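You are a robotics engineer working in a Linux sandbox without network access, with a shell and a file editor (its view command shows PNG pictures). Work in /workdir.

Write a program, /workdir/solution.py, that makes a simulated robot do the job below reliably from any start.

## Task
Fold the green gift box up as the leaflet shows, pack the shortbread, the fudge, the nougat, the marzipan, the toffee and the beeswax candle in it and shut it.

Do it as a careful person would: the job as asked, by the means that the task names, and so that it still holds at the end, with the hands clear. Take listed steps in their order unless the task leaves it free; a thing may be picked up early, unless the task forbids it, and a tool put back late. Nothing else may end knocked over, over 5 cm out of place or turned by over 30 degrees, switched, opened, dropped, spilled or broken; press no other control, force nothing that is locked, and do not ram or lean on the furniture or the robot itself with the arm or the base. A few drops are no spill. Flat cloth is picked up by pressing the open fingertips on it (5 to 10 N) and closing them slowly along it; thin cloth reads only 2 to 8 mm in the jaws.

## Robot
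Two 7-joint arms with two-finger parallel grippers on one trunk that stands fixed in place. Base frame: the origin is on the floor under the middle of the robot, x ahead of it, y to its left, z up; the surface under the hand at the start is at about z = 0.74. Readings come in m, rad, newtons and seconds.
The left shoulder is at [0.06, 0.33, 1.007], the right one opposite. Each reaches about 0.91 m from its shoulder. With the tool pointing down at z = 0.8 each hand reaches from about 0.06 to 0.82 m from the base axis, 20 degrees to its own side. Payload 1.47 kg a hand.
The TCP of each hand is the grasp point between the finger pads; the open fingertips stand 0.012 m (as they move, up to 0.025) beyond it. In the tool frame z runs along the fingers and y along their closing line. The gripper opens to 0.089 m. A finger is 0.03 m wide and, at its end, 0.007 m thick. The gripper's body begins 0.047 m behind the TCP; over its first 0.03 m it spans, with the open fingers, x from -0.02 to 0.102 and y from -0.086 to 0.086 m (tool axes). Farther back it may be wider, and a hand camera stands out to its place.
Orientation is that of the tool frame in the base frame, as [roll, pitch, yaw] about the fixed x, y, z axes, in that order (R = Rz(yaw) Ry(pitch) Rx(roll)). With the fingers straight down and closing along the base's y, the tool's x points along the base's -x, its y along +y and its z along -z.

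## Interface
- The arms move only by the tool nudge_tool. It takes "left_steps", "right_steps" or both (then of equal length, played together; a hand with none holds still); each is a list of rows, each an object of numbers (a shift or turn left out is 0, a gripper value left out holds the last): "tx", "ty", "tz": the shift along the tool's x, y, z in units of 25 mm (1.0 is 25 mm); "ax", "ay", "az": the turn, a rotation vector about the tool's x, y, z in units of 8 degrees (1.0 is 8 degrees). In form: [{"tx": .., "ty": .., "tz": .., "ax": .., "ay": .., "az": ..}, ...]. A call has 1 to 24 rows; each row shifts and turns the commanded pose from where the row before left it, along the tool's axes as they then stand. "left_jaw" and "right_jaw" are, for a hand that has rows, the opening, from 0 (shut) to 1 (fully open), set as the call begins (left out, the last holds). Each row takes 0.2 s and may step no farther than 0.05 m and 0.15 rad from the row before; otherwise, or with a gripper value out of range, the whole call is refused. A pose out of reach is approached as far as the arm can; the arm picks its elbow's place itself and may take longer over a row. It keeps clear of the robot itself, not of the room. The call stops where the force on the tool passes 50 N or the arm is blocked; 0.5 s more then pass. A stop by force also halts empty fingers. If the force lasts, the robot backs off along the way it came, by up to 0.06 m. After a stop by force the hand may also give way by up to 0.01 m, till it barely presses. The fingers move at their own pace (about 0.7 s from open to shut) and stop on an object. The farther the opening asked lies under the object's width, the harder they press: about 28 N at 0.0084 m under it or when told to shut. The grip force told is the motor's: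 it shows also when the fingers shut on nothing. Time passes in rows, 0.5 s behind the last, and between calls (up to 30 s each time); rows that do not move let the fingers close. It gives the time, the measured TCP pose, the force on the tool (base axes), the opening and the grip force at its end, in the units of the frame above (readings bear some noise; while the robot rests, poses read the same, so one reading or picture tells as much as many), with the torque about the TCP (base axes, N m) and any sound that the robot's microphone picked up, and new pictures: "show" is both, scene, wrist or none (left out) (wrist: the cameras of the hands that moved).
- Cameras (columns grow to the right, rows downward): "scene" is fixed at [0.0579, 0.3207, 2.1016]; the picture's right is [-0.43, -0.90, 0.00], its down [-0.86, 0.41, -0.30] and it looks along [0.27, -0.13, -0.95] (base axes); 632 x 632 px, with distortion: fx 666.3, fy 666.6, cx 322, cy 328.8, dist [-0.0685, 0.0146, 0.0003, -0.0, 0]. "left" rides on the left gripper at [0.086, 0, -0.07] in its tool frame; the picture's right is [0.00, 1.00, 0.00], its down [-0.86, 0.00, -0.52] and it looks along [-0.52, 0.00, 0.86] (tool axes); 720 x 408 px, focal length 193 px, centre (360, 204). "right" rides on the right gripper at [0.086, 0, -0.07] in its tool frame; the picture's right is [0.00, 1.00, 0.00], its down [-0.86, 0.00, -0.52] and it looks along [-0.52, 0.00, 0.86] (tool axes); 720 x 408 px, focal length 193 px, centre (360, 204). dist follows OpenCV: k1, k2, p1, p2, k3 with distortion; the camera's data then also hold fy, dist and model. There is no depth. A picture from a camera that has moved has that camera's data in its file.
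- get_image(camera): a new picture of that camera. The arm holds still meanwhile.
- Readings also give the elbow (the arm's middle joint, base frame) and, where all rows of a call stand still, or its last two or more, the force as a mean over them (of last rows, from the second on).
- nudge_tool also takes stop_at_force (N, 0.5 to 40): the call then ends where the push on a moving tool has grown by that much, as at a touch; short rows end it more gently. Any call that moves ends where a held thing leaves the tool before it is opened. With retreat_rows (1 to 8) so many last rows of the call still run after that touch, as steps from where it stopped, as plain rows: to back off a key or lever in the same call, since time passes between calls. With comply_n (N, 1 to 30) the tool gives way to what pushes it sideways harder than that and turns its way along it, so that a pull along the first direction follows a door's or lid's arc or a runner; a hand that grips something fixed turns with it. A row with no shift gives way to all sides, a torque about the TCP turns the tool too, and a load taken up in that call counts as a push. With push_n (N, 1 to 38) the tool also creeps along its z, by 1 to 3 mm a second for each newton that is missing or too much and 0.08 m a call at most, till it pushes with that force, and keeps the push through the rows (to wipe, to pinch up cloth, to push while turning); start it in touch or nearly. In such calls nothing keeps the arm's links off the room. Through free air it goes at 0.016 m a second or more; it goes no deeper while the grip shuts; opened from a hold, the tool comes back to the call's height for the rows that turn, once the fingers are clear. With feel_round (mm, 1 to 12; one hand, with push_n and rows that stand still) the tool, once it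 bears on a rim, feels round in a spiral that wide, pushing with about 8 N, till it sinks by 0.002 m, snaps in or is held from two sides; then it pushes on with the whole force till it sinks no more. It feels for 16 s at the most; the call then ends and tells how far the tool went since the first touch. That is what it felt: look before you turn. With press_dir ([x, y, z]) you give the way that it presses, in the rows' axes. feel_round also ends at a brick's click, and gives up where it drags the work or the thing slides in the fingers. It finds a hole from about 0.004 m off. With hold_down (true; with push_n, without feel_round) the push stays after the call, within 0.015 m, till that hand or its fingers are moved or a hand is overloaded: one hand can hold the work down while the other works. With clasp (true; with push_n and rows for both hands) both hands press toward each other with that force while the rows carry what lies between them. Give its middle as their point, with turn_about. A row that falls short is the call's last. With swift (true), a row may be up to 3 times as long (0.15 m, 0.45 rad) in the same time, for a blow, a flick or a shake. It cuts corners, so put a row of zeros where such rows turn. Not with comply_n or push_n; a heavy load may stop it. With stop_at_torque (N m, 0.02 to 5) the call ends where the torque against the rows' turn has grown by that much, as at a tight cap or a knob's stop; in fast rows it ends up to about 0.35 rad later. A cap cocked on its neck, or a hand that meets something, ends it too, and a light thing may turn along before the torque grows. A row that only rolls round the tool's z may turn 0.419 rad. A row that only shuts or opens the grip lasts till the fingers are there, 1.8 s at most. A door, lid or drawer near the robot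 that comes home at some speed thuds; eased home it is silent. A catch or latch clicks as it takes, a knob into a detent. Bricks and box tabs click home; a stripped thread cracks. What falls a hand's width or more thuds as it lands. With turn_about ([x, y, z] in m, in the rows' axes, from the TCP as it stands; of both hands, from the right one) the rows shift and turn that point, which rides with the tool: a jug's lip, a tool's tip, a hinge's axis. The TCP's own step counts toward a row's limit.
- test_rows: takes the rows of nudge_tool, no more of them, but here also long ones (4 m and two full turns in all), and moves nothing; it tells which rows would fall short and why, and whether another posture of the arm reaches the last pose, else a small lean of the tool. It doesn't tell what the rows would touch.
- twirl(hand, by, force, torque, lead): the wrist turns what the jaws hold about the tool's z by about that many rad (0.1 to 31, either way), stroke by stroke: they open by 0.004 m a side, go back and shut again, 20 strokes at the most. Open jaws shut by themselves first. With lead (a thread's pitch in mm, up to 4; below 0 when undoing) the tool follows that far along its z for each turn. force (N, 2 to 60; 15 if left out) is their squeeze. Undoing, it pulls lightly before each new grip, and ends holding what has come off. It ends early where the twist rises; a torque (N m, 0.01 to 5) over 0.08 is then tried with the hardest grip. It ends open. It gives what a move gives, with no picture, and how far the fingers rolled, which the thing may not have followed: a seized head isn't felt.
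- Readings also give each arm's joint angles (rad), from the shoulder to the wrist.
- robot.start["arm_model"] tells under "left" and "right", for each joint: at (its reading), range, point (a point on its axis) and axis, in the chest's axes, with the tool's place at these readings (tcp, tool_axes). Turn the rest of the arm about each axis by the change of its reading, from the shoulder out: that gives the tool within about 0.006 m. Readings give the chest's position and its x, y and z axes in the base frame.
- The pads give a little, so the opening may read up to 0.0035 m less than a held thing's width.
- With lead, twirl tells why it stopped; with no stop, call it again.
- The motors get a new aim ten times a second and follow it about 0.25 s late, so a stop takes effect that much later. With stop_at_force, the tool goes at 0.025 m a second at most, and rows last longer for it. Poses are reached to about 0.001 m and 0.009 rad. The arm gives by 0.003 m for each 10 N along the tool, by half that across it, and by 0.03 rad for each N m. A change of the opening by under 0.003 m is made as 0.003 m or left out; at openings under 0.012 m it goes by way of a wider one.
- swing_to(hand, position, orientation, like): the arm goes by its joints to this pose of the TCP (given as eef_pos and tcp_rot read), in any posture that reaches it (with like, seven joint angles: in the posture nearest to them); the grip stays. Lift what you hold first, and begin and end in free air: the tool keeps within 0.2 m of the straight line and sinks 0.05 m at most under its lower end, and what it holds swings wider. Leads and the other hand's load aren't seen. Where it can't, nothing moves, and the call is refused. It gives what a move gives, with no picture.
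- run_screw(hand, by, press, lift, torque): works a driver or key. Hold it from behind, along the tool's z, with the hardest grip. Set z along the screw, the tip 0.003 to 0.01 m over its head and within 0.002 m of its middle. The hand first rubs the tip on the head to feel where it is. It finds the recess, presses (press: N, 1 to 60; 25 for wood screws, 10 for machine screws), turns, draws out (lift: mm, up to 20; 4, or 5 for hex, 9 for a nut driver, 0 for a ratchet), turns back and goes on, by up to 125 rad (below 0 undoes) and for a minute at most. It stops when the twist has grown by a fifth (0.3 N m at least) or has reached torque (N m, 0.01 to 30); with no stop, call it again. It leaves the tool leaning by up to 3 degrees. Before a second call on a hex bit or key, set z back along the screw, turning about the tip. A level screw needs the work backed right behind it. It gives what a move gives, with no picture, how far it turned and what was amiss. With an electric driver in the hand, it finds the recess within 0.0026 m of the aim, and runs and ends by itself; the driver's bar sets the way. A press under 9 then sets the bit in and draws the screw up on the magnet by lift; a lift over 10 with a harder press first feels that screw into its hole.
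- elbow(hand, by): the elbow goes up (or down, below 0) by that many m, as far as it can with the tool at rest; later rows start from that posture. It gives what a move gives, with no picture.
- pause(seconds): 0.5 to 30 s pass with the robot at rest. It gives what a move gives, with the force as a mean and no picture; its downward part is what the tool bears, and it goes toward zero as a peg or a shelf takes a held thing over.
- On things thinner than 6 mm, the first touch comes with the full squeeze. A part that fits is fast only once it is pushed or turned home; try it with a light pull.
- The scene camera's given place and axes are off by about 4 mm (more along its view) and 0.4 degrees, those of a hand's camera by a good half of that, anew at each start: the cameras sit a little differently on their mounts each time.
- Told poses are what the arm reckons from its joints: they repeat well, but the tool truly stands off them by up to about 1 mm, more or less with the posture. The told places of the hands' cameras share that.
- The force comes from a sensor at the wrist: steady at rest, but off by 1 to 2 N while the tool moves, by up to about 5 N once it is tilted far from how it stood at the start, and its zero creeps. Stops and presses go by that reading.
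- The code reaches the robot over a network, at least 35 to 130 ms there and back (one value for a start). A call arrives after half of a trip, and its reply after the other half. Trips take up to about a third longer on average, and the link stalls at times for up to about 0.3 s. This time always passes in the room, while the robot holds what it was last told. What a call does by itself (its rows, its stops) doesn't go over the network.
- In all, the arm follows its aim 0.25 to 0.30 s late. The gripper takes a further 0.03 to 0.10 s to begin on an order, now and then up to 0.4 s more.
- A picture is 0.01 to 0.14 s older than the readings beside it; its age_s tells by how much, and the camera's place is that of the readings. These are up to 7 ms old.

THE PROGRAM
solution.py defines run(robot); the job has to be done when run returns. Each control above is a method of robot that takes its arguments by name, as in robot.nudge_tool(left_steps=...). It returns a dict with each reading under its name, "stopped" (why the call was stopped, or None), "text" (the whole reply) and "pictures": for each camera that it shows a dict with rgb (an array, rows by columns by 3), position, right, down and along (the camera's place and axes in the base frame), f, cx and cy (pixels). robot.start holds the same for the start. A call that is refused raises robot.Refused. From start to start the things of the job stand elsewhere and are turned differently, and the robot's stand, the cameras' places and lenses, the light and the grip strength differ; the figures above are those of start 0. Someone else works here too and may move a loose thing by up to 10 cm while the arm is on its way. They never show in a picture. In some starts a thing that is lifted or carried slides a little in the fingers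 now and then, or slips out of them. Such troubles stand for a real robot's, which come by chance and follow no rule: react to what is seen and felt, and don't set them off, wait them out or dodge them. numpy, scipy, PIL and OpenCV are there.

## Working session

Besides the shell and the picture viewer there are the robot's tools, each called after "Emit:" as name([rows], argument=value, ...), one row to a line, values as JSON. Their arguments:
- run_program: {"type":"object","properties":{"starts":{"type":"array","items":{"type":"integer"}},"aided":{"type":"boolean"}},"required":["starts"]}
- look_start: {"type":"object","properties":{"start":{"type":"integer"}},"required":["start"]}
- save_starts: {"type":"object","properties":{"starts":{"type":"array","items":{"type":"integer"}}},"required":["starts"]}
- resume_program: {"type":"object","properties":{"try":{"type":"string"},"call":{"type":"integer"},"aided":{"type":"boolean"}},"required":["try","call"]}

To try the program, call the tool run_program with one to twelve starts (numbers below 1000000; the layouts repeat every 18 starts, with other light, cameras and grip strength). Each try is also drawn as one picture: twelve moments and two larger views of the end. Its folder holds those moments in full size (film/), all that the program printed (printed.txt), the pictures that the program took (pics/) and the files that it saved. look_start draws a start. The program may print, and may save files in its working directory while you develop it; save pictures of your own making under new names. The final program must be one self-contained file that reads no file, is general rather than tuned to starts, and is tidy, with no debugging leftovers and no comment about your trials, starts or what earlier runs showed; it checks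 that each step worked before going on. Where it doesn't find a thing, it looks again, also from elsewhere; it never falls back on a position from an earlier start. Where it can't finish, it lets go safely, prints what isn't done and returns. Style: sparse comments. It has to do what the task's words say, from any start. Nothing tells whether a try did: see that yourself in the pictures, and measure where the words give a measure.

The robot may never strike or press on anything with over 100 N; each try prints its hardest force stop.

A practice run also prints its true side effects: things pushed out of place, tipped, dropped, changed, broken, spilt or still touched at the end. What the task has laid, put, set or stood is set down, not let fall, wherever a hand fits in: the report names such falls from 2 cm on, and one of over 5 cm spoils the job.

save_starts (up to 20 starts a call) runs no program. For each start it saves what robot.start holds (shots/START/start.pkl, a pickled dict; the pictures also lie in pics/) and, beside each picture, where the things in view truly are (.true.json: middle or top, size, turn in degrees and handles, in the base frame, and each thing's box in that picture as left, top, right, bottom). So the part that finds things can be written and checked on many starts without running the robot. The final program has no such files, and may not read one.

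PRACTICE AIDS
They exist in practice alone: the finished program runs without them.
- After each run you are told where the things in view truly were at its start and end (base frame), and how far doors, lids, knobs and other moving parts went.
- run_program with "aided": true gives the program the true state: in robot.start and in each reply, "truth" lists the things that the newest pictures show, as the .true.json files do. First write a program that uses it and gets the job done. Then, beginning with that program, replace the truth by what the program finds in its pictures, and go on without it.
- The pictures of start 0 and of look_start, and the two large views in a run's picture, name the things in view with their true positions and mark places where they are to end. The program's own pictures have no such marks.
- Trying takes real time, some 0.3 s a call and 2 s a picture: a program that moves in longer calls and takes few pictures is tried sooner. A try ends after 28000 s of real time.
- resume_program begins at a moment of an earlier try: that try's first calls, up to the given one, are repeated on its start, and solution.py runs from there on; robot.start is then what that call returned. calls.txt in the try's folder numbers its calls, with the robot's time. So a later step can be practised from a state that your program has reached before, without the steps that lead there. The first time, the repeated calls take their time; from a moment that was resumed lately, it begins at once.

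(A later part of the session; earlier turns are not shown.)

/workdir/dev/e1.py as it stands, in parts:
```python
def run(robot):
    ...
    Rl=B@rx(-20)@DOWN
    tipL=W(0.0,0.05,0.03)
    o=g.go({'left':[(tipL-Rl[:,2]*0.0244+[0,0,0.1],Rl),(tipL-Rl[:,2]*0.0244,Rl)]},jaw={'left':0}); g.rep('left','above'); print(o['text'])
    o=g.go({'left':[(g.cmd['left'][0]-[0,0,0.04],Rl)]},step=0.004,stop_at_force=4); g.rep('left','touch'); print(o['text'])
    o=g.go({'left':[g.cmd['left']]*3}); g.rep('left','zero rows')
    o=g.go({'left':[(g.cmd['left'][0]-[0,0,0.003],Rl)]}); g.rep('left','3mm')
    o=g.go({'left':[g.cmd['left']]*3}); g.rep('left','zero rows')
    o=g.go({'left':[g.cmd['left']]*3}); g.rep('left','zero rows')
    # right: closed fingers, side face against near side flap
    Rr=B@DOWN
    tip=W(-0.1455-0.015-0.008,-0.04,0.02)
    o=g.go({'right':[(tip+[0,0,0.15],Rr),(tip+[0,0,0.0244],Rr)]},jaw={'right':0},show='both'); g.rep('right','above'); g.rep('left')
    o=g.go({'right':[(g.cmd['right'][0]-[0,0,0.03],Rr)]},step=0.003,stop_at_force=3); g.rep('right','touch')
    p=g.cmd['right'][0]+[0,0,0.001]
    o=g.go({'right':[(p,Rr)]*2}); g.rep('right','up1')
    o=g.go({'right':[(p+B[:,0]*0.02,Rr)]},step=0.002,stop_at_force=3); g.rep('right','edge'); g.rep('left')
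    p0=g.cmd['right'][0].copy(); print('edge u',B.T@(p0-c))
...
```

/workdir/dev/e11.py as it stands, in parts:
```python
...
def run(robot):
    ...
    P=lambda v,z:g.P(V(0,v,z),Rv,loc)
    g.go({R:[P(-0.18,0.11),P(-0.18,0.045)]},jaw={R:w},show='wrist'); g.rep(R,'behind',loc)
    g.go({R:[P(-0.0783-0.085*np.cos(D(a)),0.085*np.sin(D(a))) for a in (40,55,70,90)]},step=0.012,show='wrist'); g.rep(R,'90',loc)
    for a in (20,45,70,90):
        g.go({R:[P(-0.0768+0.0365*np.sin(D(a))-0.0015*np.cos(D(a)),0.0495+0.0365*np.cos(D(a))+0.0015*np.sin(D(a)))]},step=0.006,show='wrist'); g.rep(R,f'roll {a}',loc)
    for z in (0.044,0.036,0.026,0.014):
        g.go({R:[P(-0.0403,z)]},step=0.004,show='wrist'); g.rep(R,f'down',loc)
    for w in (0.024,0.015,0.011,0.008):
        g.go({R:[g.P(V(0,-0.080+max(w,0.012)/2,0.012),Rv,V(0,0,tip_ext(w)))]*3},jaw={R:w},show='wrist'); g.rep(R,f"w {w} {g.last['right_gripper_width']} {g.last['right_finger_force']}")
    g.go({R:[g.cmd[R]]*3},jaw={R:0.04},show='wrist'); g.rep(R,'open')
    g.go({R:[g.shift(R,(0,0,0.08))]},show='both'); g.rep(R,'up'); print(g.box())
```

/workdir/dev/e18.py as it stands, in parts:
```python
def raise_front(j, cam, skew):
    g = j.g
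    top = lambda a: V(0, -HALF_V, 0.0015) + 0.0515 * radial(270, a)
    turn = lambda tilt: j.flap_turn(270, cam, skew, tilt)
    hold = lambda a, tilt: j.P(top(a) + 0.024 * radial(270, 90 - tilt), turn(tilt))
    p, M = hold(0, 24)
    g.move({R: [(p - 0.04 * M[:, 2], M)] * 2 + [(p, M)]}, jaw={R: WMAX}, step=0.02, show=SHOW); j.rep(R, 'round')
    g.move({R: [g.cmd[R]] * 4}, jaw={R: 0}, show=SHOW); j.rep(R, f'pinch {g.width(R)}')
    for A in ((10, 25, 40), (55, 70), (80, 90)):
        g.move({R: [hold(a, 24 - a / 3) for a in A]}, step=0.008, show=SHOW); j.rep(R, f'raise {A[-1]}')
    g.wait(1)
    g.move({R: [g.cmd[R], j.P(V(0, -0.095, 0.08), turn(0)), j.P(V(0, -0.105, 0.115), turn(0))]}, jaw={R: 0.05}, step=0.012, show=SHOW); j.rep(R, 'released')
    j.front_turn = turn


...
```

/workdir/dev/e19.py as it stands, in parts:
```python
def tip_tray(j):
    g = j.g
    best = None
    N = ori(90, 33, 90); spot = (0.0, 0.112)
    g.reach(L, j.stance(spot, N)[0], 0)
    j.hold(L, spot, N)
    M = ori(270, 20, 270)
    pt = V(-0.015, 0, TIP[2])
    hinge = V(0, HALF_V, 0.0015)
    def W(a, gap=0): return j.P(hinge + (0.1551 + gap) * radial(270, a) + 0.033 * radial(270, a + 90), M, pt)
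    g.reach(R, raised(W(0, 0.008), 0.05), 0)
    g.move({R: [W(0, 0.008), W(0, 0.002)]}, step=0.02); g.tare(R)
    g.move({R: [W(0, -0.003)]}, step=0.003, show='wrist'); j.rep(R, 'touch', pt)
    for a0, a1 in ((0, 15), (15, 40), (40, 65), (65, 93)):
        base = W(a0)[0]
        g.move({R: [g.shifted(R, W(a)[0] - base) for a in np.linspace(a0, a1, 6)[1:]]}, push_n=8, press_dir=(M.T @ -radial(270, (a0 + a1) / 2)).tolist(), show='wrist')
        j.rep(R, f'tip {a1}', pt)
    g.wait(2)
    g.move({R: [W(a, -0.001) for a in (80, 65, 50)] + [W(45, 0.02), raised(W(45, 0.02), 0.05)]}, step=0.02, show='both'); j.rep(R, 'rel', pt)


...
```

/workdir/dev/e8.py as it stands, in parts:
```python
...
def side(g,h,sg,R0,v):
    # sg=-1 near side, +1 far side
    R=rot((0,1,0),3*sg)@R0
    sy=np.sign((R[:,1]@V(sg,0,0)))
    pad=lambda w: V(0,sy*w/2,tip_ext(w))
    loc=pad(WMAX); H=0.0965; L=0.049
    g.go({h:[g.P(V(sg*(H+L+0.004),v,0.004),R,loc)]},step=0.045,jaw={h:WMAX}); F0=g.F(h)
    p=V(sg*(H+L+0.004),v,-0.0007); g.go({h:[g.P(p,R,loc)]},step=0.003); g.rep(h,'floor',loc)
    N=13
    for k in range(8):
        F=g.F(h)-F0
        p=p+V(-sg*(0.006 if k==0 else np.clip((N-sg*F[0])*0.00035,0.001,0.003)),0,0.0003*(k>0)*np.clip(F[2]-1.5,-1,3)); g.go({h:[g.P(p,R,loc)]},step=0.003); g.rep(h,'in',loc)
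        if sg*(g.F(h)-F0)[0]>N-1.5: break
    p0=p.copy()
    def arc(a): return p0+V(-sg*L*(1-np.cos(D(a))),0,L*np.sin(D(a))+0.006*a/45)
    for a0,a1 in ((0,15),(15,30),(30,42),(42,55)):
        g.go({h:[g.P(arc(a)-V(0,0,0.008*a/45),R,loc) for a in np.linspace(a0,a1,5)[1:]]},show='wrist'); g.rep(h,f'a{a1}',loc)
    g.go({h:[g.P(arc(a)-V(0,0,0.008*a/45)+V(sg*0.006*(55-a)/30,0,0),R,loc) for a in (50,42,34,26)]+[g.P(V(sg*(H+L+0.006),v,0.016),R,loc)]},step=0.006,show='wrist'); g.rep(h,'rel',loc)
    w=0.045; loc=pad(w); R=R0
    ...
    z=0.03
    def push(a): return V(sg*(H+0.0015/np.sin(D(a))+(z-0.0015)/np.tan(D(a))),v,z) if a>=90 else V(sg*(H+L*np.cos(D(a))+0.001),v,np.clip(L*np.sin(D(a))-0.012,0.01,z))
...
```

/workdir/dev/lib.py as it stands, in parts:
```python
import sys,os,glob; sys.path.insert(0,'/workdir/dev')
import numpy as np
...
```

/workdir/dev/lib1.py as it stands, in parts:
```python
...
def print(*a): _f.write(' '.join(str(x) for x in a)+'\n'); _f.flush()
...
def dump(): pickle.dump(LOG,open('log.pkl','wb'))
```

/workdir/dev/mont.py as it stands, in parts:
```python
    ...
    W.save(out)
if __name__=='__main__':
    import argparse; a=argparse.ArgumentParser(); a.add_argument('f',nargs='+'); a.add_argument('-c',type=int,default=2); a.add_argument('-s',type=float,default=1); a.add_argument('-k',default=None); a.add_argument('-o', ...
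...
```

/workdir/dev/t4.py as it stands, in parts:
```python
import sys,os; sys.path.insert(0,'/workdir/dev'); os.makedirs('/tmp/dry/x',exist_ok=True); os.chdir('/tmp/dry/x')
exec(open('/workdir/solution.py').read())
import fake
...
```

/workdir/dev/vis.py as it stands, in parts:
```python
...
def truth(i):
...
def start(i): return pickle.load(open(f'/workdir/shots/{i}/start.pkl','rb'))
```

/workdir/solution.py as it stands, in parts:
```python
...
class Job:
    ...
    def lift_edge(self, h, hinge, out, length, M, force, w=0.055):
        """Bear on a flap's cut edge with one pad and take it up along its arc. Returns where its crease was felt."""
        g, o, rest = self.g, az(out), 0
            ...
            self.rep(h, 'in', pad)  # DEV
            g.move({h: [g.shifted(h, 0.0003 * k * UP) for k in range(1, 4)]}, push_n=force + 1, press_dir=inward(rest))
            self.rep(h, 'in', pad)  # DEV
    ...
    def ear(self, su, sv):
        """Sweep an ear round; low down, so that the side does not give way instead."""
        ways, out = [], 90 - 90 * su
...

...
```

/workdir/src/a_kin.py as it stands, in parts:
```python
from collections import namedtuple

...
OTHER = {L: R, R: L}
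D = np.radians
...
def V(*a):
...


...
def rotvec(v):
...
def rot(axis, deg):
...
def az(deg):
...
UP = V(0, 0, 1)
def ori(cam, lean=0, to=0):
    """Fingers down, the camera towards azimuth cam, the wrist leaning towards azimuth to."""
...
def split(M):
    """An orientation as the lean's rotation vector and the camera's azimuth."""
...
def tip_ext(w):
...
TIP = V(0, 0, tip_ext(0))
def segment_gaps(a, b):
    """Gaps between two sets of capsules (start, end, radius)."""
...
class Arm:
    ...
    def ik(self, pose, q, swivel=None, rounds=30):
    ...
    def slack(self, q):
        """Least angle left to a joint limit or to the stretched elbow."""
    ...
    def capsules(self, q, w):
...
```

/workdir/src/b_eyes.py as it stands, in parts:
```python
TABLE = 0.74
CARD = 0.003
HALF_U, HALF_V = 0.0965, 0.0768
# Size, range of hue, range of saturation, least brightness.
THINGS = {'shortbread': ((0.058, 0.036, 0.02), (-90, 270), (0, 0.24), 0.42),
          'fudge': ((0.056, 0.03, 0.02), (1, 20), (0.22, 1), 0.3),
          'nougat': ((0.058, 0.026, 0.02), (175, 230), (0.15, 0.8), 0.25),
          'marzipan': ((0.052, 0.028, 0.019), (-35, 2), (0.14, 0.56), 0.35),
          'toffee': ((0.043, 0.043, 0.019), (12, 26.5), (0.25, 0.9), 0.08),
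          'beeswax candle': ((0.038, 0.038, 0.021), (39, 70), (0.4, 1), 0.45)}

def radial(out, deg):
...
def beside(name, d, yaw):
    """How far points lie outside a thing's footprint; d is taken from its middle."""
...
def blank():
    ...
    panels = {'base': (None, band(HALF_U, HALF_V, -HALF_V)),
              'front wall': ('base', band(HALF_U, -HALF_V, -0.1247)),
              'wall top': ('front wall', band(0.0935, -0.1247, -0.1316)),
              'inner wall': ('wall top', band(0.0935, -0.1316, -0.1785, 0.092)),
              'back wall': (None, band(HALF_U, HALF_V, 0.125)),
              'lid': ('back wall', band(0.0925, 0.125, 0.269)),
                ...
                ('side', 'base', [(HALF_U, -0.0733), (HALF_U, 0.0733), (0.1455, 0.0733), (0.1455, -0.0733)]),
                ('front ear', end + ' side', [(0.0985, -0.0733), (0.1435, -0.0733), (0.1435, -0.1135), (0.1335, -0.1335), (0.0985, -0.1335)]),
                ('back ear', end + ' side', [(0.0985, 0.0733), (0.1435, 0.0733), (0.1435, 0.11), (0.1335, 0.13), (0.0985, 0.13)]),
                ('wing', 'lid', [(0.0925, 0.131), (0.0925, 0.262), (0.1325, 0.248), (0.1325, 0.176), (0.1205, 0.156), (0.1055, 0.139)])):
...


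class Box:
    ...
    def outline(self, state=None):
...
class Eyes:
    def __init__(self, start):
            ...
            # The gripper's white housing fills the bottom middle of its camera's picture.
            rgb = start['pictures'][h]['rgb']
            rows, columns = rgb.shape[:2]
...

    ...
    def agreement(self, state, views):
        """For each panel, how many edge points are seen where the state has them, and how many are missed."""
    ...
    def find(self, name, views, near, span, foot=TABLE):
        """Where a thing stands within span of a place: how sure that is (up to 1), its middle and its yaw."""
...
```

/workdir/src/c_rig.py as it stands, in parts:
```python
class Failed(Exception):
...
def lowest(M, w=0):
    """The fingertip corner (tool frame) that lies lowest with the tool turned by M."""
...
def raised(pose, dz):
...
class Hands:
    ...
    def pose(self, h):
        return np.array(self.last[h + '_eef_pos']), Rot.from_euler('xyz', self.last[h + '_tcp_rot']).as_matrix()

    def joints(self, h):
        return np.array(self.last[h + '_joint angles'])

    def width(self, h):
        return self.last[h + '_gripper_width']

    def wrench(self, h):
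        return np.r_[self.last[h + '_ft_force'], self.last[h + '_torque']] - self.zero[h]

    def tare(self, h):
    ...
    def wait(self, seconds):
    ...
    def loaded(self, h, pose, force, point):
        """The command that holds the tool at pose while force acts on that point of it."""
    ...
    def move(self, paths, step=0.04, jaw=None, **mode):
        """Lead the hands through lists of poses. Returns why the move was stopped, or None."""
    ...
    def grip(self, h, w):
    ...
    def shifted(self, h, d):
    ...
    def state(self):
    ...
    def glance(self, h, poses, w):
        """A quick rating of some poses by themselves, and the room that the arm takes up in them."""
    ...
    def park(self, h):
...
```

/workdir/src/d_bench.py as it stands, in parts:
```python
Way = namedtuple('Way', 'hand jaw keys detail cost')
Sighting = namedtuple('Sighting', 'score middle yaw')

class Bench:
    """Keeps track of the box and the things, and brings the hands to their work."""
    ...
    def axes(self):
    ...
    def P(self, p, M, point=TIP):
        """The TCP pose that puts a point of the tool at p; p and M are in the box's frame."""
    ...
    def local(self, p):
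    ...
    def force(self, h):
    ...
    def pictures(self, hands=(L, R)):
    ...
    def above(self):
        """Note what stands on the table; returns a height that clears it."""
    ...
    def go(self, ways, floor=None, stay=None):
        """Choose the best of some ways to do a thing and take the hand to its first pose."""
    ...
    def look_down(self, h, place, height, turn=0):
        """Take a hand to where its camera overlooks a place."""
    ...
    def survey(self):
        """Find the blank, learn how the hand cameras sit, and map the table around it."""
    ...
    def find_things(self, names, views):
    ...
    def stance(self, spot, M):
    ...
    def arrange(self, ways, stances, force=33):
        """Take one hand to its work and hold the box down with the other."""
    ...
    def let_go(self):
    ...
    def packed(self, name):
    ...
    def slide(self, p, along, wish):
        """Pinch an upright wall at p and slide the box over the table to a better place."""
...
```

```bash
cd /workdir && cat > src/e_job.py <<'E'


# A point of the crease, the azimuth in which the flap lies from it, its length, and how far it is folded over.
# The tuck is creased only lightly: its spring is what keeps the lid shut.
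FLAPS = {'near side': (V(-HALF_U, -0.005, 0), 180, 0.049, 169), 'far side': (V(HALF_U, 0.005, 0), 0, 0.049, 169),
         'near wing': (V(-0.0925, 0.205, 0), 180, 0.04, 169), 'far wing': (V(0.0925, 0.205, 0), 0, 0.04, 169),
         'inner wall': (V(0, -0.128, 0), 270, 0.05, 140), 'tuck': (V(0, 0.269, 0), 90, 0.041, 100)}
SLOTS = {'shortbread': (-0.052, 0.03), 'fudge': (0.002, 0.033), 'nougat': (0.052, 0.03),
         'marzipan': (0.002, -0.03), 'toffee': (-0.052, -0.031), 'beeswax candle': (0.054, -0.031)}
FRONT, BACK = V(0, -HALF_V, CARD / 2), V(0, HALF_V, CARD / 2)


def flap_turn(out, cam, skew, tilt):
    return rot(az(out), skew) @ ori(cam, tilt, out)


def pad(M, out, w):
    """The lower corner of the pad that lies towards azimuth out."""
    return V(lowest(M)[0], np.sign(M[:, 1] @ az(out)) * w / 2, tip_ext(w))


class Job(Bench):
    def expect(self, angles):
        for name, angle in angles.items():
            for full in self.box.names:
                if full.endswith(name):
                    self.box[full] = angle

    def until(self, what, step, *args):
        """Repeat a step till it reports that it has worked."""
        note('STEP', what, args[:1])  # DEV
        if not any(step(*args) for _ in range(4)):
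            raise Failed(f'{what} did not work')

    def lift_edge(self, h, hinge, out, length, M, force=15, w=0.055):
        """Bear on a flap's cut edge with one pad and take it up along its arc. Returns where its crease was felt."""
        g, o, rest, tip = self.g, az(out), 0, pad(M, out, w)
        inward = lambda a: (M.T @ -radial(out, a)).tolist()
        for _ in range(3):
            touch = tip - V(0, 0, length * np.sin(D(rest)))
            p = hinge + o * (length * np.cos(D(rest)) + 0.004) - 0.0006 * UP
            g.move({h: [self.P(hinge + o * (length + 0.004) + 0.005 * UP, M, tip)]})
            g.tare(h)
            g.move({h: [self.P(p, M, tip), self.P(p - 0.007 * o, M, tip)]}, step=0.003)
            self.rep(h, 'in', touch)  # DEV
            g.move({h: [g.shifted(h, 0.0003 * k * UP) for k in range(1, 4)]}, push_n=force + 1, press_dir=inward(rest))
            self.rep(h, 'in', touch)  # DEV
            if not rest:
                hinge = hinge + o * np.clip(o @ (self.at(h, touch) - hinge) - length + 0.002, -0.003, 0.003)
            reached = 0
            for goal, rows in ((42, 5), (72, 3)):
                d = self.at(h, touch) - hinge
                now = np.degrees(np.arctan2(d[2], o @ d))
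                load = lambda a: self.axes @ (radial(out, a) * force - radial(out, a + 90) * 4 * np.clip((a - rest) / 15, 0, 1))
                arc = [g.loaded(h, self.P(hinge + length * radial(out, a), M, touch), load(a), touch)[0] for a in np.linspace(now, goal, rows + 1)]
                g.move({h: [g.shifted(h, x - arc[0]) for x in arc[1:]]}, push_n=force, press_dir=inward((now + goal) / 2 - 5))
                self.rep(h, f'a{goal}', touch)  # DEV
                if self.force(h) @ radial(out, goal) < 0.2 * force:
                    break
                reached = goal
            p, high = self.at(h, tip), length + 0.012
            g.move({h: [self.P(x, M, tip) for x in (p, V(*p[:2], high) + 0.01 * o, hinge + o * (length + 0.004) + high * UP)]}, step=0.015)
            if reached == 72:
                break
            rest = max(rest, 3, 0.6 * (reached - 8))
        return hinge

    def over(self, hinge, out, length, cam, skew, a):
        """The back of the shut fingers against a flap that stands at angle a."""
        M = flap_turn(out, cam, skew, np.interp(a, (40, 120), (3, 25)))
        back = V(lowest(M)[0], -np.sign(M[:, 1] @ az(out)) * 0.007, TIP[2])
        return self.P(hinge + CARD / 2 * (UP + radial(out, a - 90)) + 0.675 * length * radial(out, a), M, back)

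    def squash(self, hinge, out, length, cam, skew):
        M = flap_turn(out, cam, skew, 14)
        return [self.P(hinge + CARD / 2 * UP + r * length * radial(out, a) + n * radial(out, a - 90), M, lowest(M))
                for a, r, n in ((135, 0.65, 0.003), (150, 0.78, 0.0015), (160, 0.82, 0.0015), (169, 0.82, 0.0015))]

    def flap(self, name, spots, least):
        """Fold a flap up and well over, as it springs back."""
        g, (hinge, out, length, most) = self.g, FLAPS[name]
        far = 135 if most > 150 else most

        def ways():
            found = []
            for skew, h, cam in product((0, 12, -12, 24, -24), [OTHER[h] for h in spots], (out + 90, out - 90)):
                M, how = flap_turn(out, cam, skew, 5), (hinge, out, length, cam, skew)
                edge = hinge + az(out) * (length + 0.004)
                keys = [self.P(p, M, pad(M, out, 0.055)) for p in (edge + 0.06 * UP, edge, hinge + length * radial(out, 85))]
                keys += [self.over(*how, a) for a in (90, far)] + self.squash(*how)[-1:] * (most > 150)
                found.append(Way(h, 0.055, keys, (cam, skew), abs(skew) / 60 + 0.02 * ((az(cam)[1] > 0.5) == (h == R))))
            return found

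        way = self.arrange(ways, self.stances(spots))
        h, (cam, skew) = way.hand, way.detail
        if self.box[name] < 25:
            hinge = self.lift_edge(h, hinge, out, length, flap_turn(out, cam, skew, 5))
        M, p, how = flap_turn(out, cam, skew, 3), hinge + az(out) * (length + 0.008), (hinge, out, length, cam, skew)
        g.move({h: [self.P(p + (length + 0.011) * UP, M)] * 2 + [self.P(p + 0.01 * UP, M, V(lowest(M)[0], 0, TIP[2]))]}, jaw={h: 0}, step=0.02)
        g.move({h: [self.over(*how, a) for a in np.linspace(27, far, 8)]}, step=0.012)
        self.rep(h, 'over')  # DEV
        if most > 150:
            g.move({h: self.squash(*how)}, step=0.005)
            self.rep(h, 'squash', snap=True)  # DEV
        g.wait(2 if most > 150 else 0.5)
        back = [self.over(*how, a) for a in np.linspace(far - 20, 62, 5)]
        g.move({h: back + [raised(back[-1], 0.045)] * 2}, step=0.015)
        self.box[name] = 0.53 * most
        if name == 'inner wall':
            self.expect({'inner wall': 66, 'wall top': 6, 'front wall': 1})
        self.see(name)
        return self.box[name] > least

    def ear_pose(self, su, sv, M, a):
        e = V(-su * np.sin(D(a)), sv * np.cos(D(a)), 0)
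        n = V(-su * np.cos(D(a)), -sv * np.sin(D(a)), 0)
        stand = CARD / 2 + 0.015 * abs(M[:, 0] @ n) + 0.007 * abs(M[:, 1] @ n) + max(0, -0.022 * M[:, 2] @ n)
        slant = np.interp(a, (-58, -35), (0.004, 0))
        z = np.interp(a, (40, 100), (0.007, 0.019)) + (M @ (TIP - lowest(M)))[2]
        return self.P(V(su * HALF_U, sv * 0.0733, z) + 0.04 * e - (stand + slant) * n, M)

    def ear(self, su, sv):
        """Sweep an ear round; low down, so that the side does not give way instead."""
        end, out = 'far' if su > 0 else 'near', 90 - 90 * su
        name = f"{end} {'back' if sv > 0 else 'front'} ear"

        def ways():
            found = []
            for (h, own), to in product(((L, 90), (R, 270)), [out + su * sv * t for t in (0, 35, 70, -30)]):
                for cam, lean in [(own + t, 10) for t in (0, 45, -45, 90, -90)] + [(to + t, 20) for t in (180, 0, 150, 210)]:
                    M = ori(cam, lean, to)
                    keys = [self.ear_pose(su, sv, M, a) for a in (-58, 0, 60, 163)]
                    cost = lean / 200 + 0.05 * (1 - az(cam) @ az(own)) + 0.1 * (1 - az(to) @ az(out + su * sv * 15))
                    found.append(Way(h, 0, [raised(keys[0], 0.06)] + keys, M, cost))
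            return found

        way = self.arrange(ways, self.stances({L: [(0, 0.05), (0.045, 0.02), (0.04, 0.15)], R: [(0, -0.05), (-0.035, -0.02), (0, -0.1)]}))
        g, h, at = self.g, way.hand, lambda a: self.ear_pose(su, sv, way.detail, a)
        note('ear', su, sv, np.round(split(way.detail)[1]), np.round(np.degrees(split(way.detail)[0])))  # DEV
        g.move({h: [at(-58)]}, step=0.025)
        g.move({h: [at(a) for a in np.linspace(-38, 163, 11)] + [at(163)]}, step=0.018)
        self.rep(h, 'ear')  # DEV
        g.move({h: [at(a) for a in (140, 115, 90, 72)] + [raised(at(72), 0.06)] * 2}, step=0.02)
        self.box[name] = 82
        self.see(end + ' side', name)
        return self.box[name] > 68

    def front_wall(self):
        """Take the front wall by its creased inner wall and stand it up."""
        g = self.g

        def grasp(cam, skew, a, r=0.025):
            return self.P(FRONT + 0.0515 * radial(270, a) + r * radial(270, 75 + a / 6), flap_turn(270, cam, skew, 15 - a / 6))

        def ways():
            return [Way(R, 0.045, [grasp(cam, skew, 0, 0.07), grasp(cam, skew, 0), self.P(V(0, -0.06, 0.03), flap_turn(270, cam, skew, 0))],
                        (cam, skew), abs(skew) / 60) for skew in (0, -10, -20, 10) for cam in (0, 180)]

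        cam, skew = self.arrange(ways, self.stances({L: [(0, 0.05)]})).detail
        g.move({R: [grasp(cam, skew, 0)]}, step=0.02)
        g.grip(R, 0)
        self.rep(R, f'pinch {g.width(R)}')  # DEV
        g.move({R: [grasp(cam, skew, a) for a in (10, 25, 40, 55, 70, 80, 91)]}, step=0.008)
        self.rep(R, 'raised')  # DEV
        g.wait(2)
        M = flap_turn(270, cam, skew, 0)
        g.move({R: [g.cmd[R], self.P(V(0, -0.095, 0.08), M), self.P(V(0, -0.105, 0.115), M)]}, jaw={R: 0.05}, step=0.012)
        self.expect({'front wall': 46, 'wall top': 6, 'inner wall': 29})
        self.see('front wall', 'inner wall')
        return self.box['front wall'] > 30

    def roll(self):
        """Roll the inner wall over the front ears and down till its tabs click into the base."""
        g, w = self.g, 0.04
        M = self.axes.T @ g.cmd[R][1]
        finger = V(0, np.sign(M[1, 1]) * (w / 2 + 0.0035), tip_ext(w))

        def pushing(wall, top, inner):
            a = wall + inner
            p = FRONT + 0.0479 * radial(270, wall) + 0.0069 * radial(270, wall + top) + 0.037 * radial(270, a)
            return self.P(p + (CARD / 2 + 0.003 * abs(np.sin(D(a)))) * radial(270, a - 90), M, finger)

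        g.move({R: [self.P(V(0, -0.15, 0.115), M, finger), self.P(V(0, -0.145, 0.076), M, finger)]}, jaw={R: w})
        for part in ([(46, 4, 35), (64, 5, 45), (77, 6, 62), (82, 7, 80), (84, 9, 98)], [(85, 12, 118)] * 2 + [(85, 20, 138)]):
            g.move({R: [pushing(*a) for a in part]}, step=0.008)
            self.rep(R, 'roll', finger, snap=True)  # DEV
        for v, z, jaw in ((-0.069, 0.026, 0.03), (-0.0705, 0.022, 0.021), (-0.0725, 0.02, 0.013), (-0.0734, 0.02, 0)):
            self.straddle(V(0, v, z), M, jaw)
        if g.width(R) < 0.022:
            self.expect({'front wall': 90, 'wall top': 88, 'inner wall': 91, 'front ear': 90, 'side': 89})
            self.latch(M)
        g.grip(R, 0.04)
        g.move({R: [g.shifted(R, 0.085 * UP)] * 2})
        self.see('front wall', 'inner wall')
        return self.box['front wall'] > 80

    def straddle(self, p, M, jaw):
        self.g.move({R: [self.P(p, M, V(0, 0, tip_ext(jaw)))] * 3}, jaw={R: jaw}, step=0.01)
        self.rep(R, f"w {jaw} {self.g.width(R)} {self.g.last['right_finger_force']}", snap=jaw == 0)  # DEV
        return self.g.last['text'].count('click')

    def latch(self, M):
        """The right hand squeezes the double wall at its foot again and again while the left bears on its top."""
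        g = self.g
        self.straddle(V(0, -0.069, 0.022), M, 0.02)
        M = ori(round(split(M)[1] / 180) * 180, 12, 180)
        for v, jaw in ((-0.069, 0.02), (-0.0725, 0), (-0.0725, 0.0125)):
            self.straddle(V(-0.05, v, 0.011), M, jaw)
        self.let_go()
        poses = [self.P(V(0.08, -0.0715, 0.05), N, lowest(N))
                 for N in (ori(to + cam, lean, to) for to, lean, cam in product((10, 30, 55, 80), (25, 33), (0, 60, -60, 90, -90)))]
        pose = self.go([Way(L, 0, [raised(p, 0.03), p], p, 0.01 * i) for i, p in enumerate(poses)], 0.075, R).detail
        g.move({L: [raised(pose, 0.008)]})
        g.tare(L)
        clicks = 0
        for down, inward in ((0.003, 0.001), (0.008, 0.003), (0.012, 0.005), (0.015, 0.006), (0.018, 0.007), (0.021, 0.008)):
            g.move({L: [(pose[0] + self.axes @ V(0, inward, -down), pose[1])]}, step=0.003)
            self.rep(L, f'press {down}', lowest(pose[1]))  # DEV
            clicks += g.last['text'].count('click')
            if g.wrench(L)[2] > 31:
                break
        for _ in range(6):
            done = clicks > 1
            clicks += self.straddle(V(-0.05, -0.0715, 0.011), M, 0.016) + self.straddle(V(-0.05, -0.073, 0.011), M, 0)
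            self.rep(L, 'L', lowest(pose[1]))  # DEV
            if done:
                break
        self.straddle(V(-0.05, -0.0725, 0.011), M, 0.016)
        g.move({L: [pose, raised(pose, 0.05)]})

    def back_wall(self):
        """Crease the back wall by tipping the tray up over it; the tray stays tipped and the lid flat."""
        g, corner = self.g, V(-0.015, 0, TIP[2])
        at = lambda M, a, gap=0: self.P(BACK + (0.1551 + gap) * radial(270, a) + 0.033 * radial(270, a + 90), M, corner)

        def ways():
            turns = [(ori(270, lean, 270), cost) for lean, cost in ((20, 0), (12, 0.2), (28, 0.2))]
            return [Way(R, 0, [raised(at(M, 0, 0.008), 0.05)] + [at(M, a) for a in (0, 30, 60, 93)], M, cost) for M, cost in turns]

        stances = [((0, 0.112, CARD), ori(90 + cam, 33, 90 + off)) for cam, off in ((0, 0), (0, 20), (0, -20), (30, 0), (-30, 0))]
        M = self.arrange(ways, {L: stances}).detail
        g.move({R: [at(M, 0, 0.008), at(M, 0, 0.002)]}, step=0.02)
        g.tare(R)
        g.move({R: [at(M, 0, -0.003)]}, step=0.003)
        for a0, a1 in ((0, 15), (15, 40), (40, 65), (65, 93)):
            g.move({R: [g.shifted(R, at(M, a)[0] - at(M, a0)[0]) for a in np.linspace(a0, a1, 6)[1:]]},
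                   push_n=8, press_dir=(M.T @ -radial(270, (a0 + a1) / 2)).tolist())
            self.rep(R, f'tip {a1}', corner, snap=a1 == 93)  # DEV
        g.wait(2)
        g.move({R: [at(M, a, -0.001) for a in (80, 65, 50)] + [at(M, 45, 0.02)] + [raised(at(M, 45, 0.02), 0.04)] * 2}, step=0.02)
        self.expect({'base': 38, 'wall top': 78, 'inner wall': 101})
        self.see('base')
        return self.box['base'] > 20

    def tray_down(self):
        """Press the tray back on to the table by its double wall, which seats that wall too."""
        g = self.g
        self.let_go()
        at = lambda M, a, gap=0: self.P(BACK + 0.1503 * radial(270, a) + (0.0494 + gap) * radial(270, a + 90), M)
        turns = [(ori(cam, lean, 270), lean / 30 + abs(cam - 270) / 900) for lean in (0, 8, 16) for cam in (270, 225, 315)]
        tipped = self.box['base']
        M = self.go([Way(R, 0, [at(M, tipped, 0.03), at(M, 0)], M, cost) for M, cost in turns]).detail
        g.move({R: [at(M, a) for a in np.linspace(tipped, 2, 5)]}, step=0.012)
        g.move({R: [at(M, 0), g.loaded(R, at(M, 0, -0.001), 36 * UP, TIP)]}, step=0.004)
        self.rep(R, 'ridge', snap=True)  # DEV
        g.move({R: [at(M, 0)] + [at(M, 0, 0.06)] * 2})
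        self.expect({'base': 0, 'back wall': 39, 'wall top': 86, 'inner wall': 94})
        self.see('back wall')

    def grasps(self, name):
        """Ways to take a thing from where it stands to its slot."""
        g, (length, width, _), thing = self.g, THINGS[name][0], self.things[name]
        slot, rim, ways = self.centre + self.axes @ V(*SLOTS[name], CARD), self.box.outline(), []
        walls = rim[(rim[:, 2] > TABLE + 0.01) & (rim[:, 2] < TABLE + 0.06), :2]

        def free(middle, cam, w):
            """The room left beside the fingers."""
            F = np.array([middle + x * az(cam) + s * (w / 2 + y) * az(cam + 90) for x, y, s in product((-0.015, 0, 0.015), (0, 0.008), (-1, 1))])
            gaps = [beside(other, F - t.middle, t.yaw).min() for other, t in self.things.items() if other != name]
            bulk = np.array([middle + 0.092 * az(cam)] + [middle + s * 0.055 * az(cam + 90) for s in (-1, 1)])
            behind = np.linalg.norm(bulk[:, None, :2] - g.fence, axis=-1).min(1) * np.sign(g.back(bulk[:, 1]) - bulk[:, 0]) - 0.022
            return min(gaps + [np.linalg.norm(F[:, None, :2] - walls, axis=-1).min() - 0.005]), behind.min()

        for turn in range(0, 360, 90 if length > width else 30):
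            size, cam = length if turn % 180 == 90 else width, thing.yaw + turn
            gap, behind = free(thing.middle, cam, size)
            for end in self.box.state[2] + V(270, 90) + 90 * (size > width):
                cost = 0.1 * (size > width) + max(0, 0.01 - gap) * 60 + max(0, 0.006 - free(slot, end, size)[0]) * 60 + max(0, 0.01 - behind) * 12
                for h in (R, L):
                    home = np.degrees(np.arctan2(*(g.arm[h].pt[1] - thing.middle)[1::-1]))
                    for lean, to in ((0, 0), (12, cam), (12, cam + 180), (10, home), (10, home + 180), (20, cam + 180)):
                        M = ori(cam, lean, to)
                        N, up = rot(UP, end - cam) @ M, (0.007 + 0.0002 * lean) * UP
                        pick, place = ((p + up - T @ V(0, 0, tip_ext(size)), T) for p, T in ((thing.middle, M), (slot, N)))
                        own = az(270 if h == R else 90)
                        extra = lean / 100 + abs(M[2, 1]) + 0.25 * (h == L) + 0.04 * (2 - own @ (az(cam) + az(end)))
                        keys = [raised(pick, 0.065), pick, raised(pick, 0.065)]
                        ways.append(Way(h, size + np.clip(gap, 0.007, 0.018), keys, (size, place), cost + extra))
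        rated = []
        for way in sorted(ways, key=lambda w: w.cost):
            if len(rated) > 12 and way.cost > rated[0].cost + 0.9:
                break
            score = g.glance(way.hand, [raised(way.detail[1], 0.062), way.detail[1]], way.jaw)[0]
            if score > 0.15:
                rated.append(way._replace(cost=way.cost + 1 - score))
        return rated

    def spot(self, name, views, span):
        """Look for a thing around where it was; tells whether it was found."""
        near = self.things[name].middle
        sighting = Sighting(*self.eyes.find(name, views, near, span, TABLE + CARD * self.packed(name)))
        sighting = self.spotted(name, views, sighting)  # DEV
        if sighting.score > 0.5:
            self.things[name] = sighting
        return sighting.score > 0.5

    def seek(self, name):
        """Look for a thing from several places."""
        self.things.pop(name, None)
        for x, y in ((0, -0.3), (0, -0.08), (0.1, -0.22), (-0.1, -0.22), (0, -0.42)):
            self.look_down(R, self.centre + V(x, y, 0), 0.22)
            self.find_things([n for n in THINGS if not self.packed(n)], self.pictures([R]))
            if name in self.things:
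                return
        raise Failed(f'the {name} is not found')

    def stays(self, name, h):
        """Look at a thing under the hand; tells whether it still stands as planned for."""
        before = self.things[name]
        views = self.pictures([h])
        if not (self.spot(name, views, 0.03) or self.spot(name, views, 0.15)):
            self.g.move({h: [self.g.shifted(h, 0.03 * UP)]})
            self.seek(name)
            return False
        now = self.things[name]
        return np.linalg.norm(now.middle - before.middle) < 0.012 and abs((now.yaw - before.yaw + 90) % 180 - 90) < 12

    def holds(self, h):
        return self.g.last[h + '_finger_force'] > 5 and self.g.width(h) > 0.012

    def pack(self, name):
        g = self.g
        if name not in self.things:
            self.seek(name)
        self.above()
        planned, box = self.things[name], self.box.state[:3].copy()
        way = self.go(self.grasps(name))
        h, (size, place) = way.hand, way.detail

        def pick():
            now = self.things[name]
            turn = rot(UP, (now.yaw - planned.yaw + 90) % 180 - 90)
            return now.middle + turn @ (way.keys[1][0] - planned.middle), turn @ way.keys[1][1]

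        for height in (0.028, 0):
            if not self.stays(name, h) or g.move({h: [raised(pick(), height)] * 2}, step=0.02 if height else 0.005, stop_at_force=8):
                g.move({h: [g.shifted(h, 0.03 * UP)]})
                return False
        for w in (size - 0.004, 0.015):
            g.grip(h, w)
            self.rep(h, f"grip {size} {g.width(h)} {g.last[h + '_finger_force']}")  # DEV
            if self.holds(h):
                break
        g.carrying, size = self.holds(h) and h, max(g.width(h), size * (not self.holds(h)))
        rest = self.things.pop(name)
        if g.carrying and not g.move({h: [g.shifted(h, 0.065 * UP)]}, step=0.02) and self.holds(h):
            rest = Sighting(1, self.centre + self.axes @ V(*SLOTS[name], CARD), box[2] + 90)
            if self.go([Way(h, g.jaw[h], [raised(place, 0.062), place], None, 0)], 0.072) and self.holds(h):
                self.set_down(h, place, box)
        g.carrying = None
        g.grip(h, size + 0.009)
        p, M = g.cmd[h]
        g.move({h: [(V(*p[:2], TABLE + 0.11), M)] * 2}, step=0.02)
        self.things[name] = rest
        self.stays(name, h)
        thing = self.things[name]
        askew = abs((thing.yaw - self.box.state[2]) % 180 - 90) * (THINGS[name][0][0] > THINGS[name][0][1])
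        return np.abs(self.local(thing.middle)[:2] - SLOTS[name]).max() < 0.007 and askew < 12

    def set_down(self, h, place, box):
        g = self.g
        self.see()
        turn = rot(UP, self.box.state[2] - box[2])
        place = self.centre + turn @ (place[0] - V(*box[:2], TABLE)), turn @ place[1]
        if not g.move({h: [raised(place, 0.062), raised(place, 0.028)]}, step=0.02):
            g.tare(h)
            g.move({h: [raised(place, 0.008), raised(place, 0.004), raised(place, 0.002), place]}, step=0.004, stop_at_force=5)
            self.rep(h, f'set {g.width(h)}')  # DEV

    def shut(self):
        """The left hand swings the lid over and cradles it while the right leads the tuck in behind the front wall."""
        g, w, slope = self.g, 0.085, self.box['back wall']

        def behind(N, wall, lid, along, gap=0):
            p = BACK + 0.0483 * radial(90, wall) + along * radial(90, wall + lid) + (CARD / 2 + gap) * radial(90, wall + lid - 90)
            return self.P(p, N, V(0, -np.sign(N[1, 1]) * (w / 2 + 0.005), tip_ext(w)))

        def cradle(N, z, v=0.079):
            return self.P(V(0, v, z), N, V(0, np.sign(N[1, 1]) * w / 2, tip_ext(w)))

        def swing(N):
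            return [behind(N, *a) for a in ((slope, 0, 0.19, 0.05), (slope, 0, 0.13, 0.03), (45, 1, 0.13, 0.012), (60, 4, 0.125, 0.004),
                                            (75, 8, 0.12), (90, 12, 0.11), (90, 25, 0.1), (90, 42, 0.09), (90, 55, 0.085))]

        def ways():
            return [Way(L, w, [raised(swing(N)[0], 0.05)] + swing(N) + [cradle(N, 0.024)], N, 0) for N in (ori(0, 30, 90), ori(180, 30, 90))]

        N = self.arrange(ways, {R: [((0, -0.0991, 0.039), ori(270, 30, 270))]}, 11).detail
        g.move({L: swing(N)[:2]}, step=0.02)
        g.move({L: swing(N)[2:]}, step=0.012)
        self.rep(L, 'pushed', snap=True)  # DEV
        g.move({L: [cradle(N, 0.052, 0.083), cradle(N, 0.041)]}, step=0.005)
        self.rep(L, 'cradle', snap=True)  # DEV
        at = lambda v, z: self.P(V(0, v, z), ori(270, 8, 270), V(-0.015, 0, TIP[2]))
        (p, M), self.held = g.pose(R), None
        g.move({R: [(p + self.axes @ d, M) for d in (V(0, 0, 0), V(0, -0.004, 0.002), V(0, -0.025, 0.005))] + [at(-0.105, 0.085)]}, step=0.008)
        self.rep(R, 'outside', snap=True)  # DEV
        g.move({R: [at(-0.092, 0.083), at(-0.083, 0.068), at(-0.075, 0.06), at(-0.0625, 0.056)]}, step=0.005)
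        self.rep(R, 'tucked', snap=True)  # DEV
        g.move({L: [cradle(N, 0.024)]}, step=0.004)
        self.rep(L, 'down', snap=True)  # DEV
        g.move({R: [at(-0.085, 0.056), at(-0.085, 0.095), at(-0.045, 0.095), at(-0.045, 0.06), at(-0.045, 0.048)]}, step=0.01)
        self.rep(R, 'home', snap=True)  # DEV
        g.move({L: [g.shifted(L, self.axes @ V(0, 0.02, 0.07))]}, step=0.015)
        g.move({R: [g.shifted(R, self.axes @ V(0, -0.04, 0.07))]}, step=0.015)
        g.wait(3)
        self.expect({'back wall': 88, 'lid': 91, 'tuck': 87, 'back ear': 90})
        self.see('lid')
        return self.box['back wall'] + self.box['lid'] > 176

    def fold(self):
        base = {L: [(0.045, 0.02), (0, 0.05)], R: [(-0.035, -0.02), (0, -0.05)]}
        lid = {L: [(0, 0.2), (0.03, 0.2), (0.04, 0.24)], R: [(0, 0.17), (-0.03, 0.17), (0.03, 0.17)]}
        self.until('folding the near side', self.flap, 'near side', base, 78)
        self.slide(V(-HALF_U, 0, 0.028), 270, V(0.47, 0.14, 8))
        self.until('folding the far side', self.flap, 'far side', base, 78)
        for su, sv in ((1, 1), (-1, 1), (-1, -1), (1, -1)):
            self.until('folding an ear', self.ear, su, sv)
        self.until('creasing the inner wall', self.flap, 'inner wall', {L: [(0, 0.05)]}, 45)
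        self.until('raising the front wall', self.front_wall)
        self.until('locking the front wall', self.roll)
        self.slide(V(0, -0.0735, 0.028), 0, V(0.47, 0.02, 8))
        self.until('creasing the back wall', self.back_wall)
        for name, least in (('far wing', 84), ('near wing', 84), ('tuck', 30)):
            self.until(f'folding the {name}', self.flap, name, lid, least)
        self.tray_down()

    def withdraw(self):
        g = self.g
        self.let_go()
        for h in (L, R):
            self.go([Way(h, g.jaw[h], [g.park(h)], None, 0)])


def run(robot):
    job = Job(robot)
    try:
        job.survey()
        job.fold()
        for name in THINGS:
            job.until(f'packing the {name}', job.pack, name)
        job.until('shutting the lid', job.shut)
        job.withdraw()
    except Failed as why:
        note('FAILED', why)  # DEV
        print(f'Not finished: {why}.')
E
sed -i 's/^from collections import namedtuple/from collections import namedtuple\nfrom itertools import product/' src/a_kin.py
cat > src/z_dev.py <<'E'


import pickle, time
np.set_printoptions(precision=3, suppress=True, linewidth=200)
_f = open('log.txt', 'w')
_h = open('hist.pkl', 'wb')
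TRUTH, CALLS, FRESH = {}, [0], set()
NAMES = {'left side': 'near side', 'right side': 'far side', 'left front ear': 'near front ear', 'right front ear': 'far front ear',
         'left back ear': 'near back ear', 'right back ear': 'far back ear', 'left lid wing': 'near wing', 'right lid wing': 'far wing', 'lid flap': 'tuck'}
SNAP = True


def note(*a):
    _f.write(' '.join(str(x) for x in a) + '\n'); _f.flush()


def keep(*a):
    pickle.dump(a, _h); _h.flush()


def learn(o):
    for t in o.get('truth', []) or []:
        n = t['name'][15:] if 'now' in t else t['name']
        TRUTH[NAMES.get(n, n)] = t; FRESH.add(NAMES.get(n, n))


def trace(g, control, args):
    o = g.last; CALLS[0] += 1; FRESH.clear()
    for l in o['text'].split('\n'):
        if l.strip() and not l.startswith(('clock', 'left_', 'right_', 'chest', 'stopped in', 'left joints', 'right joints')) and 'stops so far' not in l: note('   |', l[:220])
    if o['stopped']: note('   stopped:', o['stopped'][:150])
    keep('call', CALLS[0], control, {k: v for k, v in args.items() if 'steps' not in k}, {k: v for k, v in o.items() if k not in ('pictures', 'text', 'truth')})
    gap = segment_gaps(*[g.arm[h].capsules(g.joints(h), g.width(h)) for h in (L, R)]).min()
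    if gap < 0.008: note(f'   GAP {gap:.3f}')


def short(n):
    return n if ' ' not in n else ''.join(w[0] for w in n.split()) + ('g' if 'wing' in n else '')


def angles():
    return ' '.join(f"{short(n)}={t['now']:.0f}" for n, t in sorted(TRUTH.items()) if n in FRESH and 'now' in t and abs(t['now']) > 0.5)


def _pictures(s, hands=(L, R)):
    views = []
    for h in hands:
        o = s.robot.get_image(camera=h); CALLS[0] += 1; learn(o); views += s.eyes.views(o)
        views[-1].number = CALLS[0]
    return views


def cams(views):
    return [(v.hand, getattr(v, 'number', 0), {k: x for k, x in v.picture.items() if k != 'rgb'}) for v in views]


def _rep(s, h, tag='', point=TIP, snap=False):
    if snap and SNAP and TRUTH and not DRY(s):
        views = s.pictures([R if h == R or tag in ('pushed', 'cradle', 'down') else L])
        keep('snap', CALLS[0], tag, cams(views), s.box.state.copy(), dict(TRUTH), set(FRESH), dict(s.eyes.mount), s.eyes.gain)
    note(f"#{CALLS[0]} {tag} t={s.g.last['clock']} {h[0]} p={np.round(s.at(h, point) * 1000, 1)} F={np.round(s.force(h), 1)} ", angles())


def DRY(s):
    return getattr(s.robot, 'dry', False) is True


def true_state(s):
    x = s.box.state.copy(); b = TRUTH['green gift box']
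    for n in s.box.names:
        if n in FRESH and (s.box[n] or abs(TRUTH[n]['now']) > 3): x[s.box.slot(n)] = TRUTH[n]['now']
    x[:3] = *b['centre'][:2], b['yaw']
    if b['tilt'] > 5:
        x[:2] -= HALF_V * (1 - np.cos(D(b['tilt']))) * az(b['yaw'] + 90)[:2]
        x[s.box.slot('base')] = b['tilt']; x[s.box.slot('back wall')] = 0
    return x


def _seen(s, folded, views, state=None):
    if DRY(s): return None
    st = s.box.state if state is None else state
    keep('see', CALLS[0], folded, cams(views), s.box.state.copy(), dict(TRUTH), set(FRESH), dict(s.eyes.mount), s.eyes.gain)
    keep('job', CALLS[0], {n: tuple(t) for n, t in s.things.items()}, s.held, s.g.fence, dict(s.g.cmd), dict(s.g.jaw), dict(s.g.zero), st)
    text = f"#{CALLS[0]} see {folded} t={s.g.last['clock']} agree={s.eyes.agreement(st, views).sum(1).round()} d={((st - s.box.state)[:3] * (1000, 1000, 1)).round(1)}"
    if not TRUTH:
        note(text, ' '.join(f'{short(n)}={st[s.box.slot(n)]:.0f}' for n in s.box.names if st[s.box.slot(n)]))
        return state
    x = true_state(s); e = st - x
    note(text, 'err', (e[:3] * (1000, 1000, 1)).round(1), ' '.join(f'{short(n)}={x[i]:.0f}' + (f'({e[i]:+.0f})' if abs(e[i]) > 3 else '') + '?' * (n not in FRESH and n != 'base') for n in s.box.names for i in [s.box.slot(n)] if st[i] or x[i]))
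    if state is None: return None
    if np.abs(e[:2]).max() < 0.003 and abs(e[2]) < 1.2: x[:3] = st[:3]
    else: note('   VISION OVERRULED')
    s.box.state = x
    return None


def _spotted(s, name, views, sighting):
    if DRY(s): return s.things[name]
    keep('spot', CALLS[0], name, cams(views), s.box.state.copy(), dict(TRUTH), set(FRESH), dict(s.eyes.mount), s.eyes.gain, tuple(s.things[name]))
    text = f'#{CALLS[0]} spot {name} {sighting.score:.2f} local {(s.local(sighting.middle) * 1000).round(1)} {sighting.yaw}'
    if name in FRESH:
        t = TRUTH[name]; text += f" err {((sighting.middle[:2] - t['centre'][:2]) * 1000).round(1)} {(sighting.yaw - t['yaw'] + 90) % 180 - 90:.0f} tilt {t['tilt']} z {t['foot_top_z']}"
    note(text)
    return sighting


Bench.rep, Bench.seen, Bench.pictures, Bench.spotted = _rep, _seen, _pictures, _spotted
E
cat > b.sh <<'E'
cd /workdir; cat src/a_kin.py src/b_eyes.py src/c_rig.py src/d_bench.py src/e_job.py src/z_dev.py "$@" > solution.py
E
cat > dev/fake.py <<'E'
import sys,os,re; sys.path.insert(0,'/workdir/dev')
import numpy as np, kin3 as K, vis
from scipy.spatial.transform import Rotation as Rot
class Fake:
    dry=True
    class Refused(Exception): pass
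    def __init__(s,i):
        st=vis.start(i); s.arm={h:K.Arm(st,h) for h in('left','right')}
        s.q={h:np.array(st[h+'_joint angles']) for h in s.arm}; s.w={h:0.0888 for h in s.arm}
        s.cmd={h:(np.array(st[h+'_eef_pos']),Rot.from_euler('xyz',st[h+'_tcp_rot']).as_matrix()) for h in s.arm}
        s.T=vis.truth(i); s.start=st; s.t=0; s.push={}; s.gap=1; s.bad=[]; s.n=0; s.pics=0
    def reply(s):
        o=dict(clock=round(s.t,1),stopped=None,text='',pictures={}); s.n+=1
        for h in s.arm:
            p,M=s.cmd[h]; w=s.w[h]
            o.update({h+'_eef_pos':p,h+'_tcp_rot':Rot.from_matrix(M).as_euler('xyz'),h+'_joint angles':s.q[h],h+'_gripper_width':w,h+'_ft_force':np.zeros(3)+s.push.get(h,0),h+'_torque':np.zeros(3),h+'_finger_force':20})
        return o
    def nudge_tool(s,**a):
        H=[h for h in s.arm if h+'_steps' in a]; n=len(a[H[0]+'_steps']); assert 1<=n<=24
        for h in H:
            if h+'_jaw' in a: s.w[h]=a[h+'_jaw']*0.0888
        s.push={H[0]:-s.cmd[H[0]][1]@np.array(a['press_dir'])*a['push_n']} if 'press_dir' in a else {}
        for k in range(n):
            for h in H:
                r=a[h+'_steps'][k]; p,M=s.cmd[h]; t=np.array([r[x] for x in('tx','ty','tz')])*0.025; v=np.radians([8*r[x] for x in('ax','ay','az')])
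                assert np.linalg.norm(t)<=0.0501 and (np.linalg.norm(v)<=0.1501 or np.linalg.norm(v[:2])<1e-6 and abs(v[2])<0.419)
                s.cmd[h]=(p+M@t,M@K.rotvec(v)); q=s.arm[h].ik(s.cmd[h],s.q[h])
                if q is None or s.arm[h].slack(q)<-0.02: s.bad.append(s.step()+':'+h[0]+'reach')
                if q is not None: s.q[h]=q
            g=K.segment_gaps(*[s.arm[h].capsules(s.q[h],s.w[h]) for h in s.arm]).min(); s.gap=min(s.gap,g)
            if g<0.004: s.bad.append(s.step()+':gap')
        s.t+=0.2*n+0.7; return s.reply()
    def step(s):
        m=re.findall(r'STEP (.*?) \(',open('log.txt').read()); return ''.join(w[0] for w in m[-1].split())+str(len(m)) if m else 'survey'
    def swing_to(s,hand,position,orientation,like):
        s.cmd[hand]=(np.array(position),Rot.from_euler('xyz',orientation).as_matrix()); s.q[hand]=np.array(like); s.t+=5; return s.reply()
    def pause(s,seconds): s.t+=seconds; return s.reply()
    def get_image(s,camera): s.pics+=1; return dict(pictures={camera:s.start['pictures'][camera]})
def load(f):
    G={}; exec(compile(open('/workdir/solution.py').read(),'/workdir/solution.py','exec'),G)
    B=G['Bench']
    def hold(j,h,spot,M,force):
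        j.g.move({h:[j.stance(spot,M)[1]]}); j.held=h,spot,M; f.t+=3
    def ft(j,names,views):
        for n in names: j.things[n]=G['Sighting'](1,np.r_[f.T[n]['centre'][:2],.74],f.T[n]['yaw']*(f.T[n]['size'][0]>.05))
    def see(j,*a): f.pics+=2
    B.hold=hold; B.find_things=ft; B.see=see; G['Job'].spot=lambda j,*a:True; G['Eyes'].fits=lambda *a:True
    return G
def one(i):
    d=f'/tmp/dry/{i}'; os.makedirs(d,exist_ok=True); os.chdir(d)
    f=Fake(i); G=load(f); import time; t=time.process_time()
    G['print']=lambda *a:None; G['run'](f)
    log=open('log.txt').read(); out=''
    for l in log.split('\n'):
        if l.startswith('STEP'): out+='|'
        m=re.match(r'arrange (\w+) score (\S+) cost (\S+) \S+ moves (\d)',l)
        if m: out+=m[1][0].upper()+('' if float(m[2])>=.7 else m[2][1:])+('' if float(m[3])<.15 else '/'+m[3].lstrip('0'))
        if l.startswith('berth'): v=[float(x) for x in re.findall(r'-?\d+\.\d*',l)]; out+=f'({v[0]+v[3]:.2f},{v[1]+v[4]:.2f},{v[2]+v[5]:.0f})'.replace('0.','.')
        if l.startswith('FAILED'): out+=' '+l
    return f"{i} t={f.t:.0f} n={f.n}+{f.pics} cpu={time.process_time()-t:.0f} gap={f.gap:.3f} {out} {sorted(set(f.bad))}"
if __name__=='__main__':
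    from multiprocessing import Pool
    with Pool(2) as p:
        for r in p.imap(one,[int(x) for x in sys.argv[1:]] or range(18)): print(r,flush=True)
E
sh b.sh; export OMP_NUM_THREADS=1; time python dev/fake.py 3 5
```

```text
3 t=581 n=273+100 cpu=24 gap=0.011 LRLR|R(.40,.18,6)R|L|L|R|R|R|R|R|L(.44,.07,10)R|R.62|L|R|LR|RR|RR|RR|RR|RR|RR|LLR []
5 t=139 n=60+30 cpu=12 gap=0.029 LR/.22LR/.16|R(.57,.22,13)R|L|L|L|R| FAILED the arms cannot reach this fold ['ftfs2:lreach']
real	0m25.324s
user	0m36.338s
sys	0m0.921s
```

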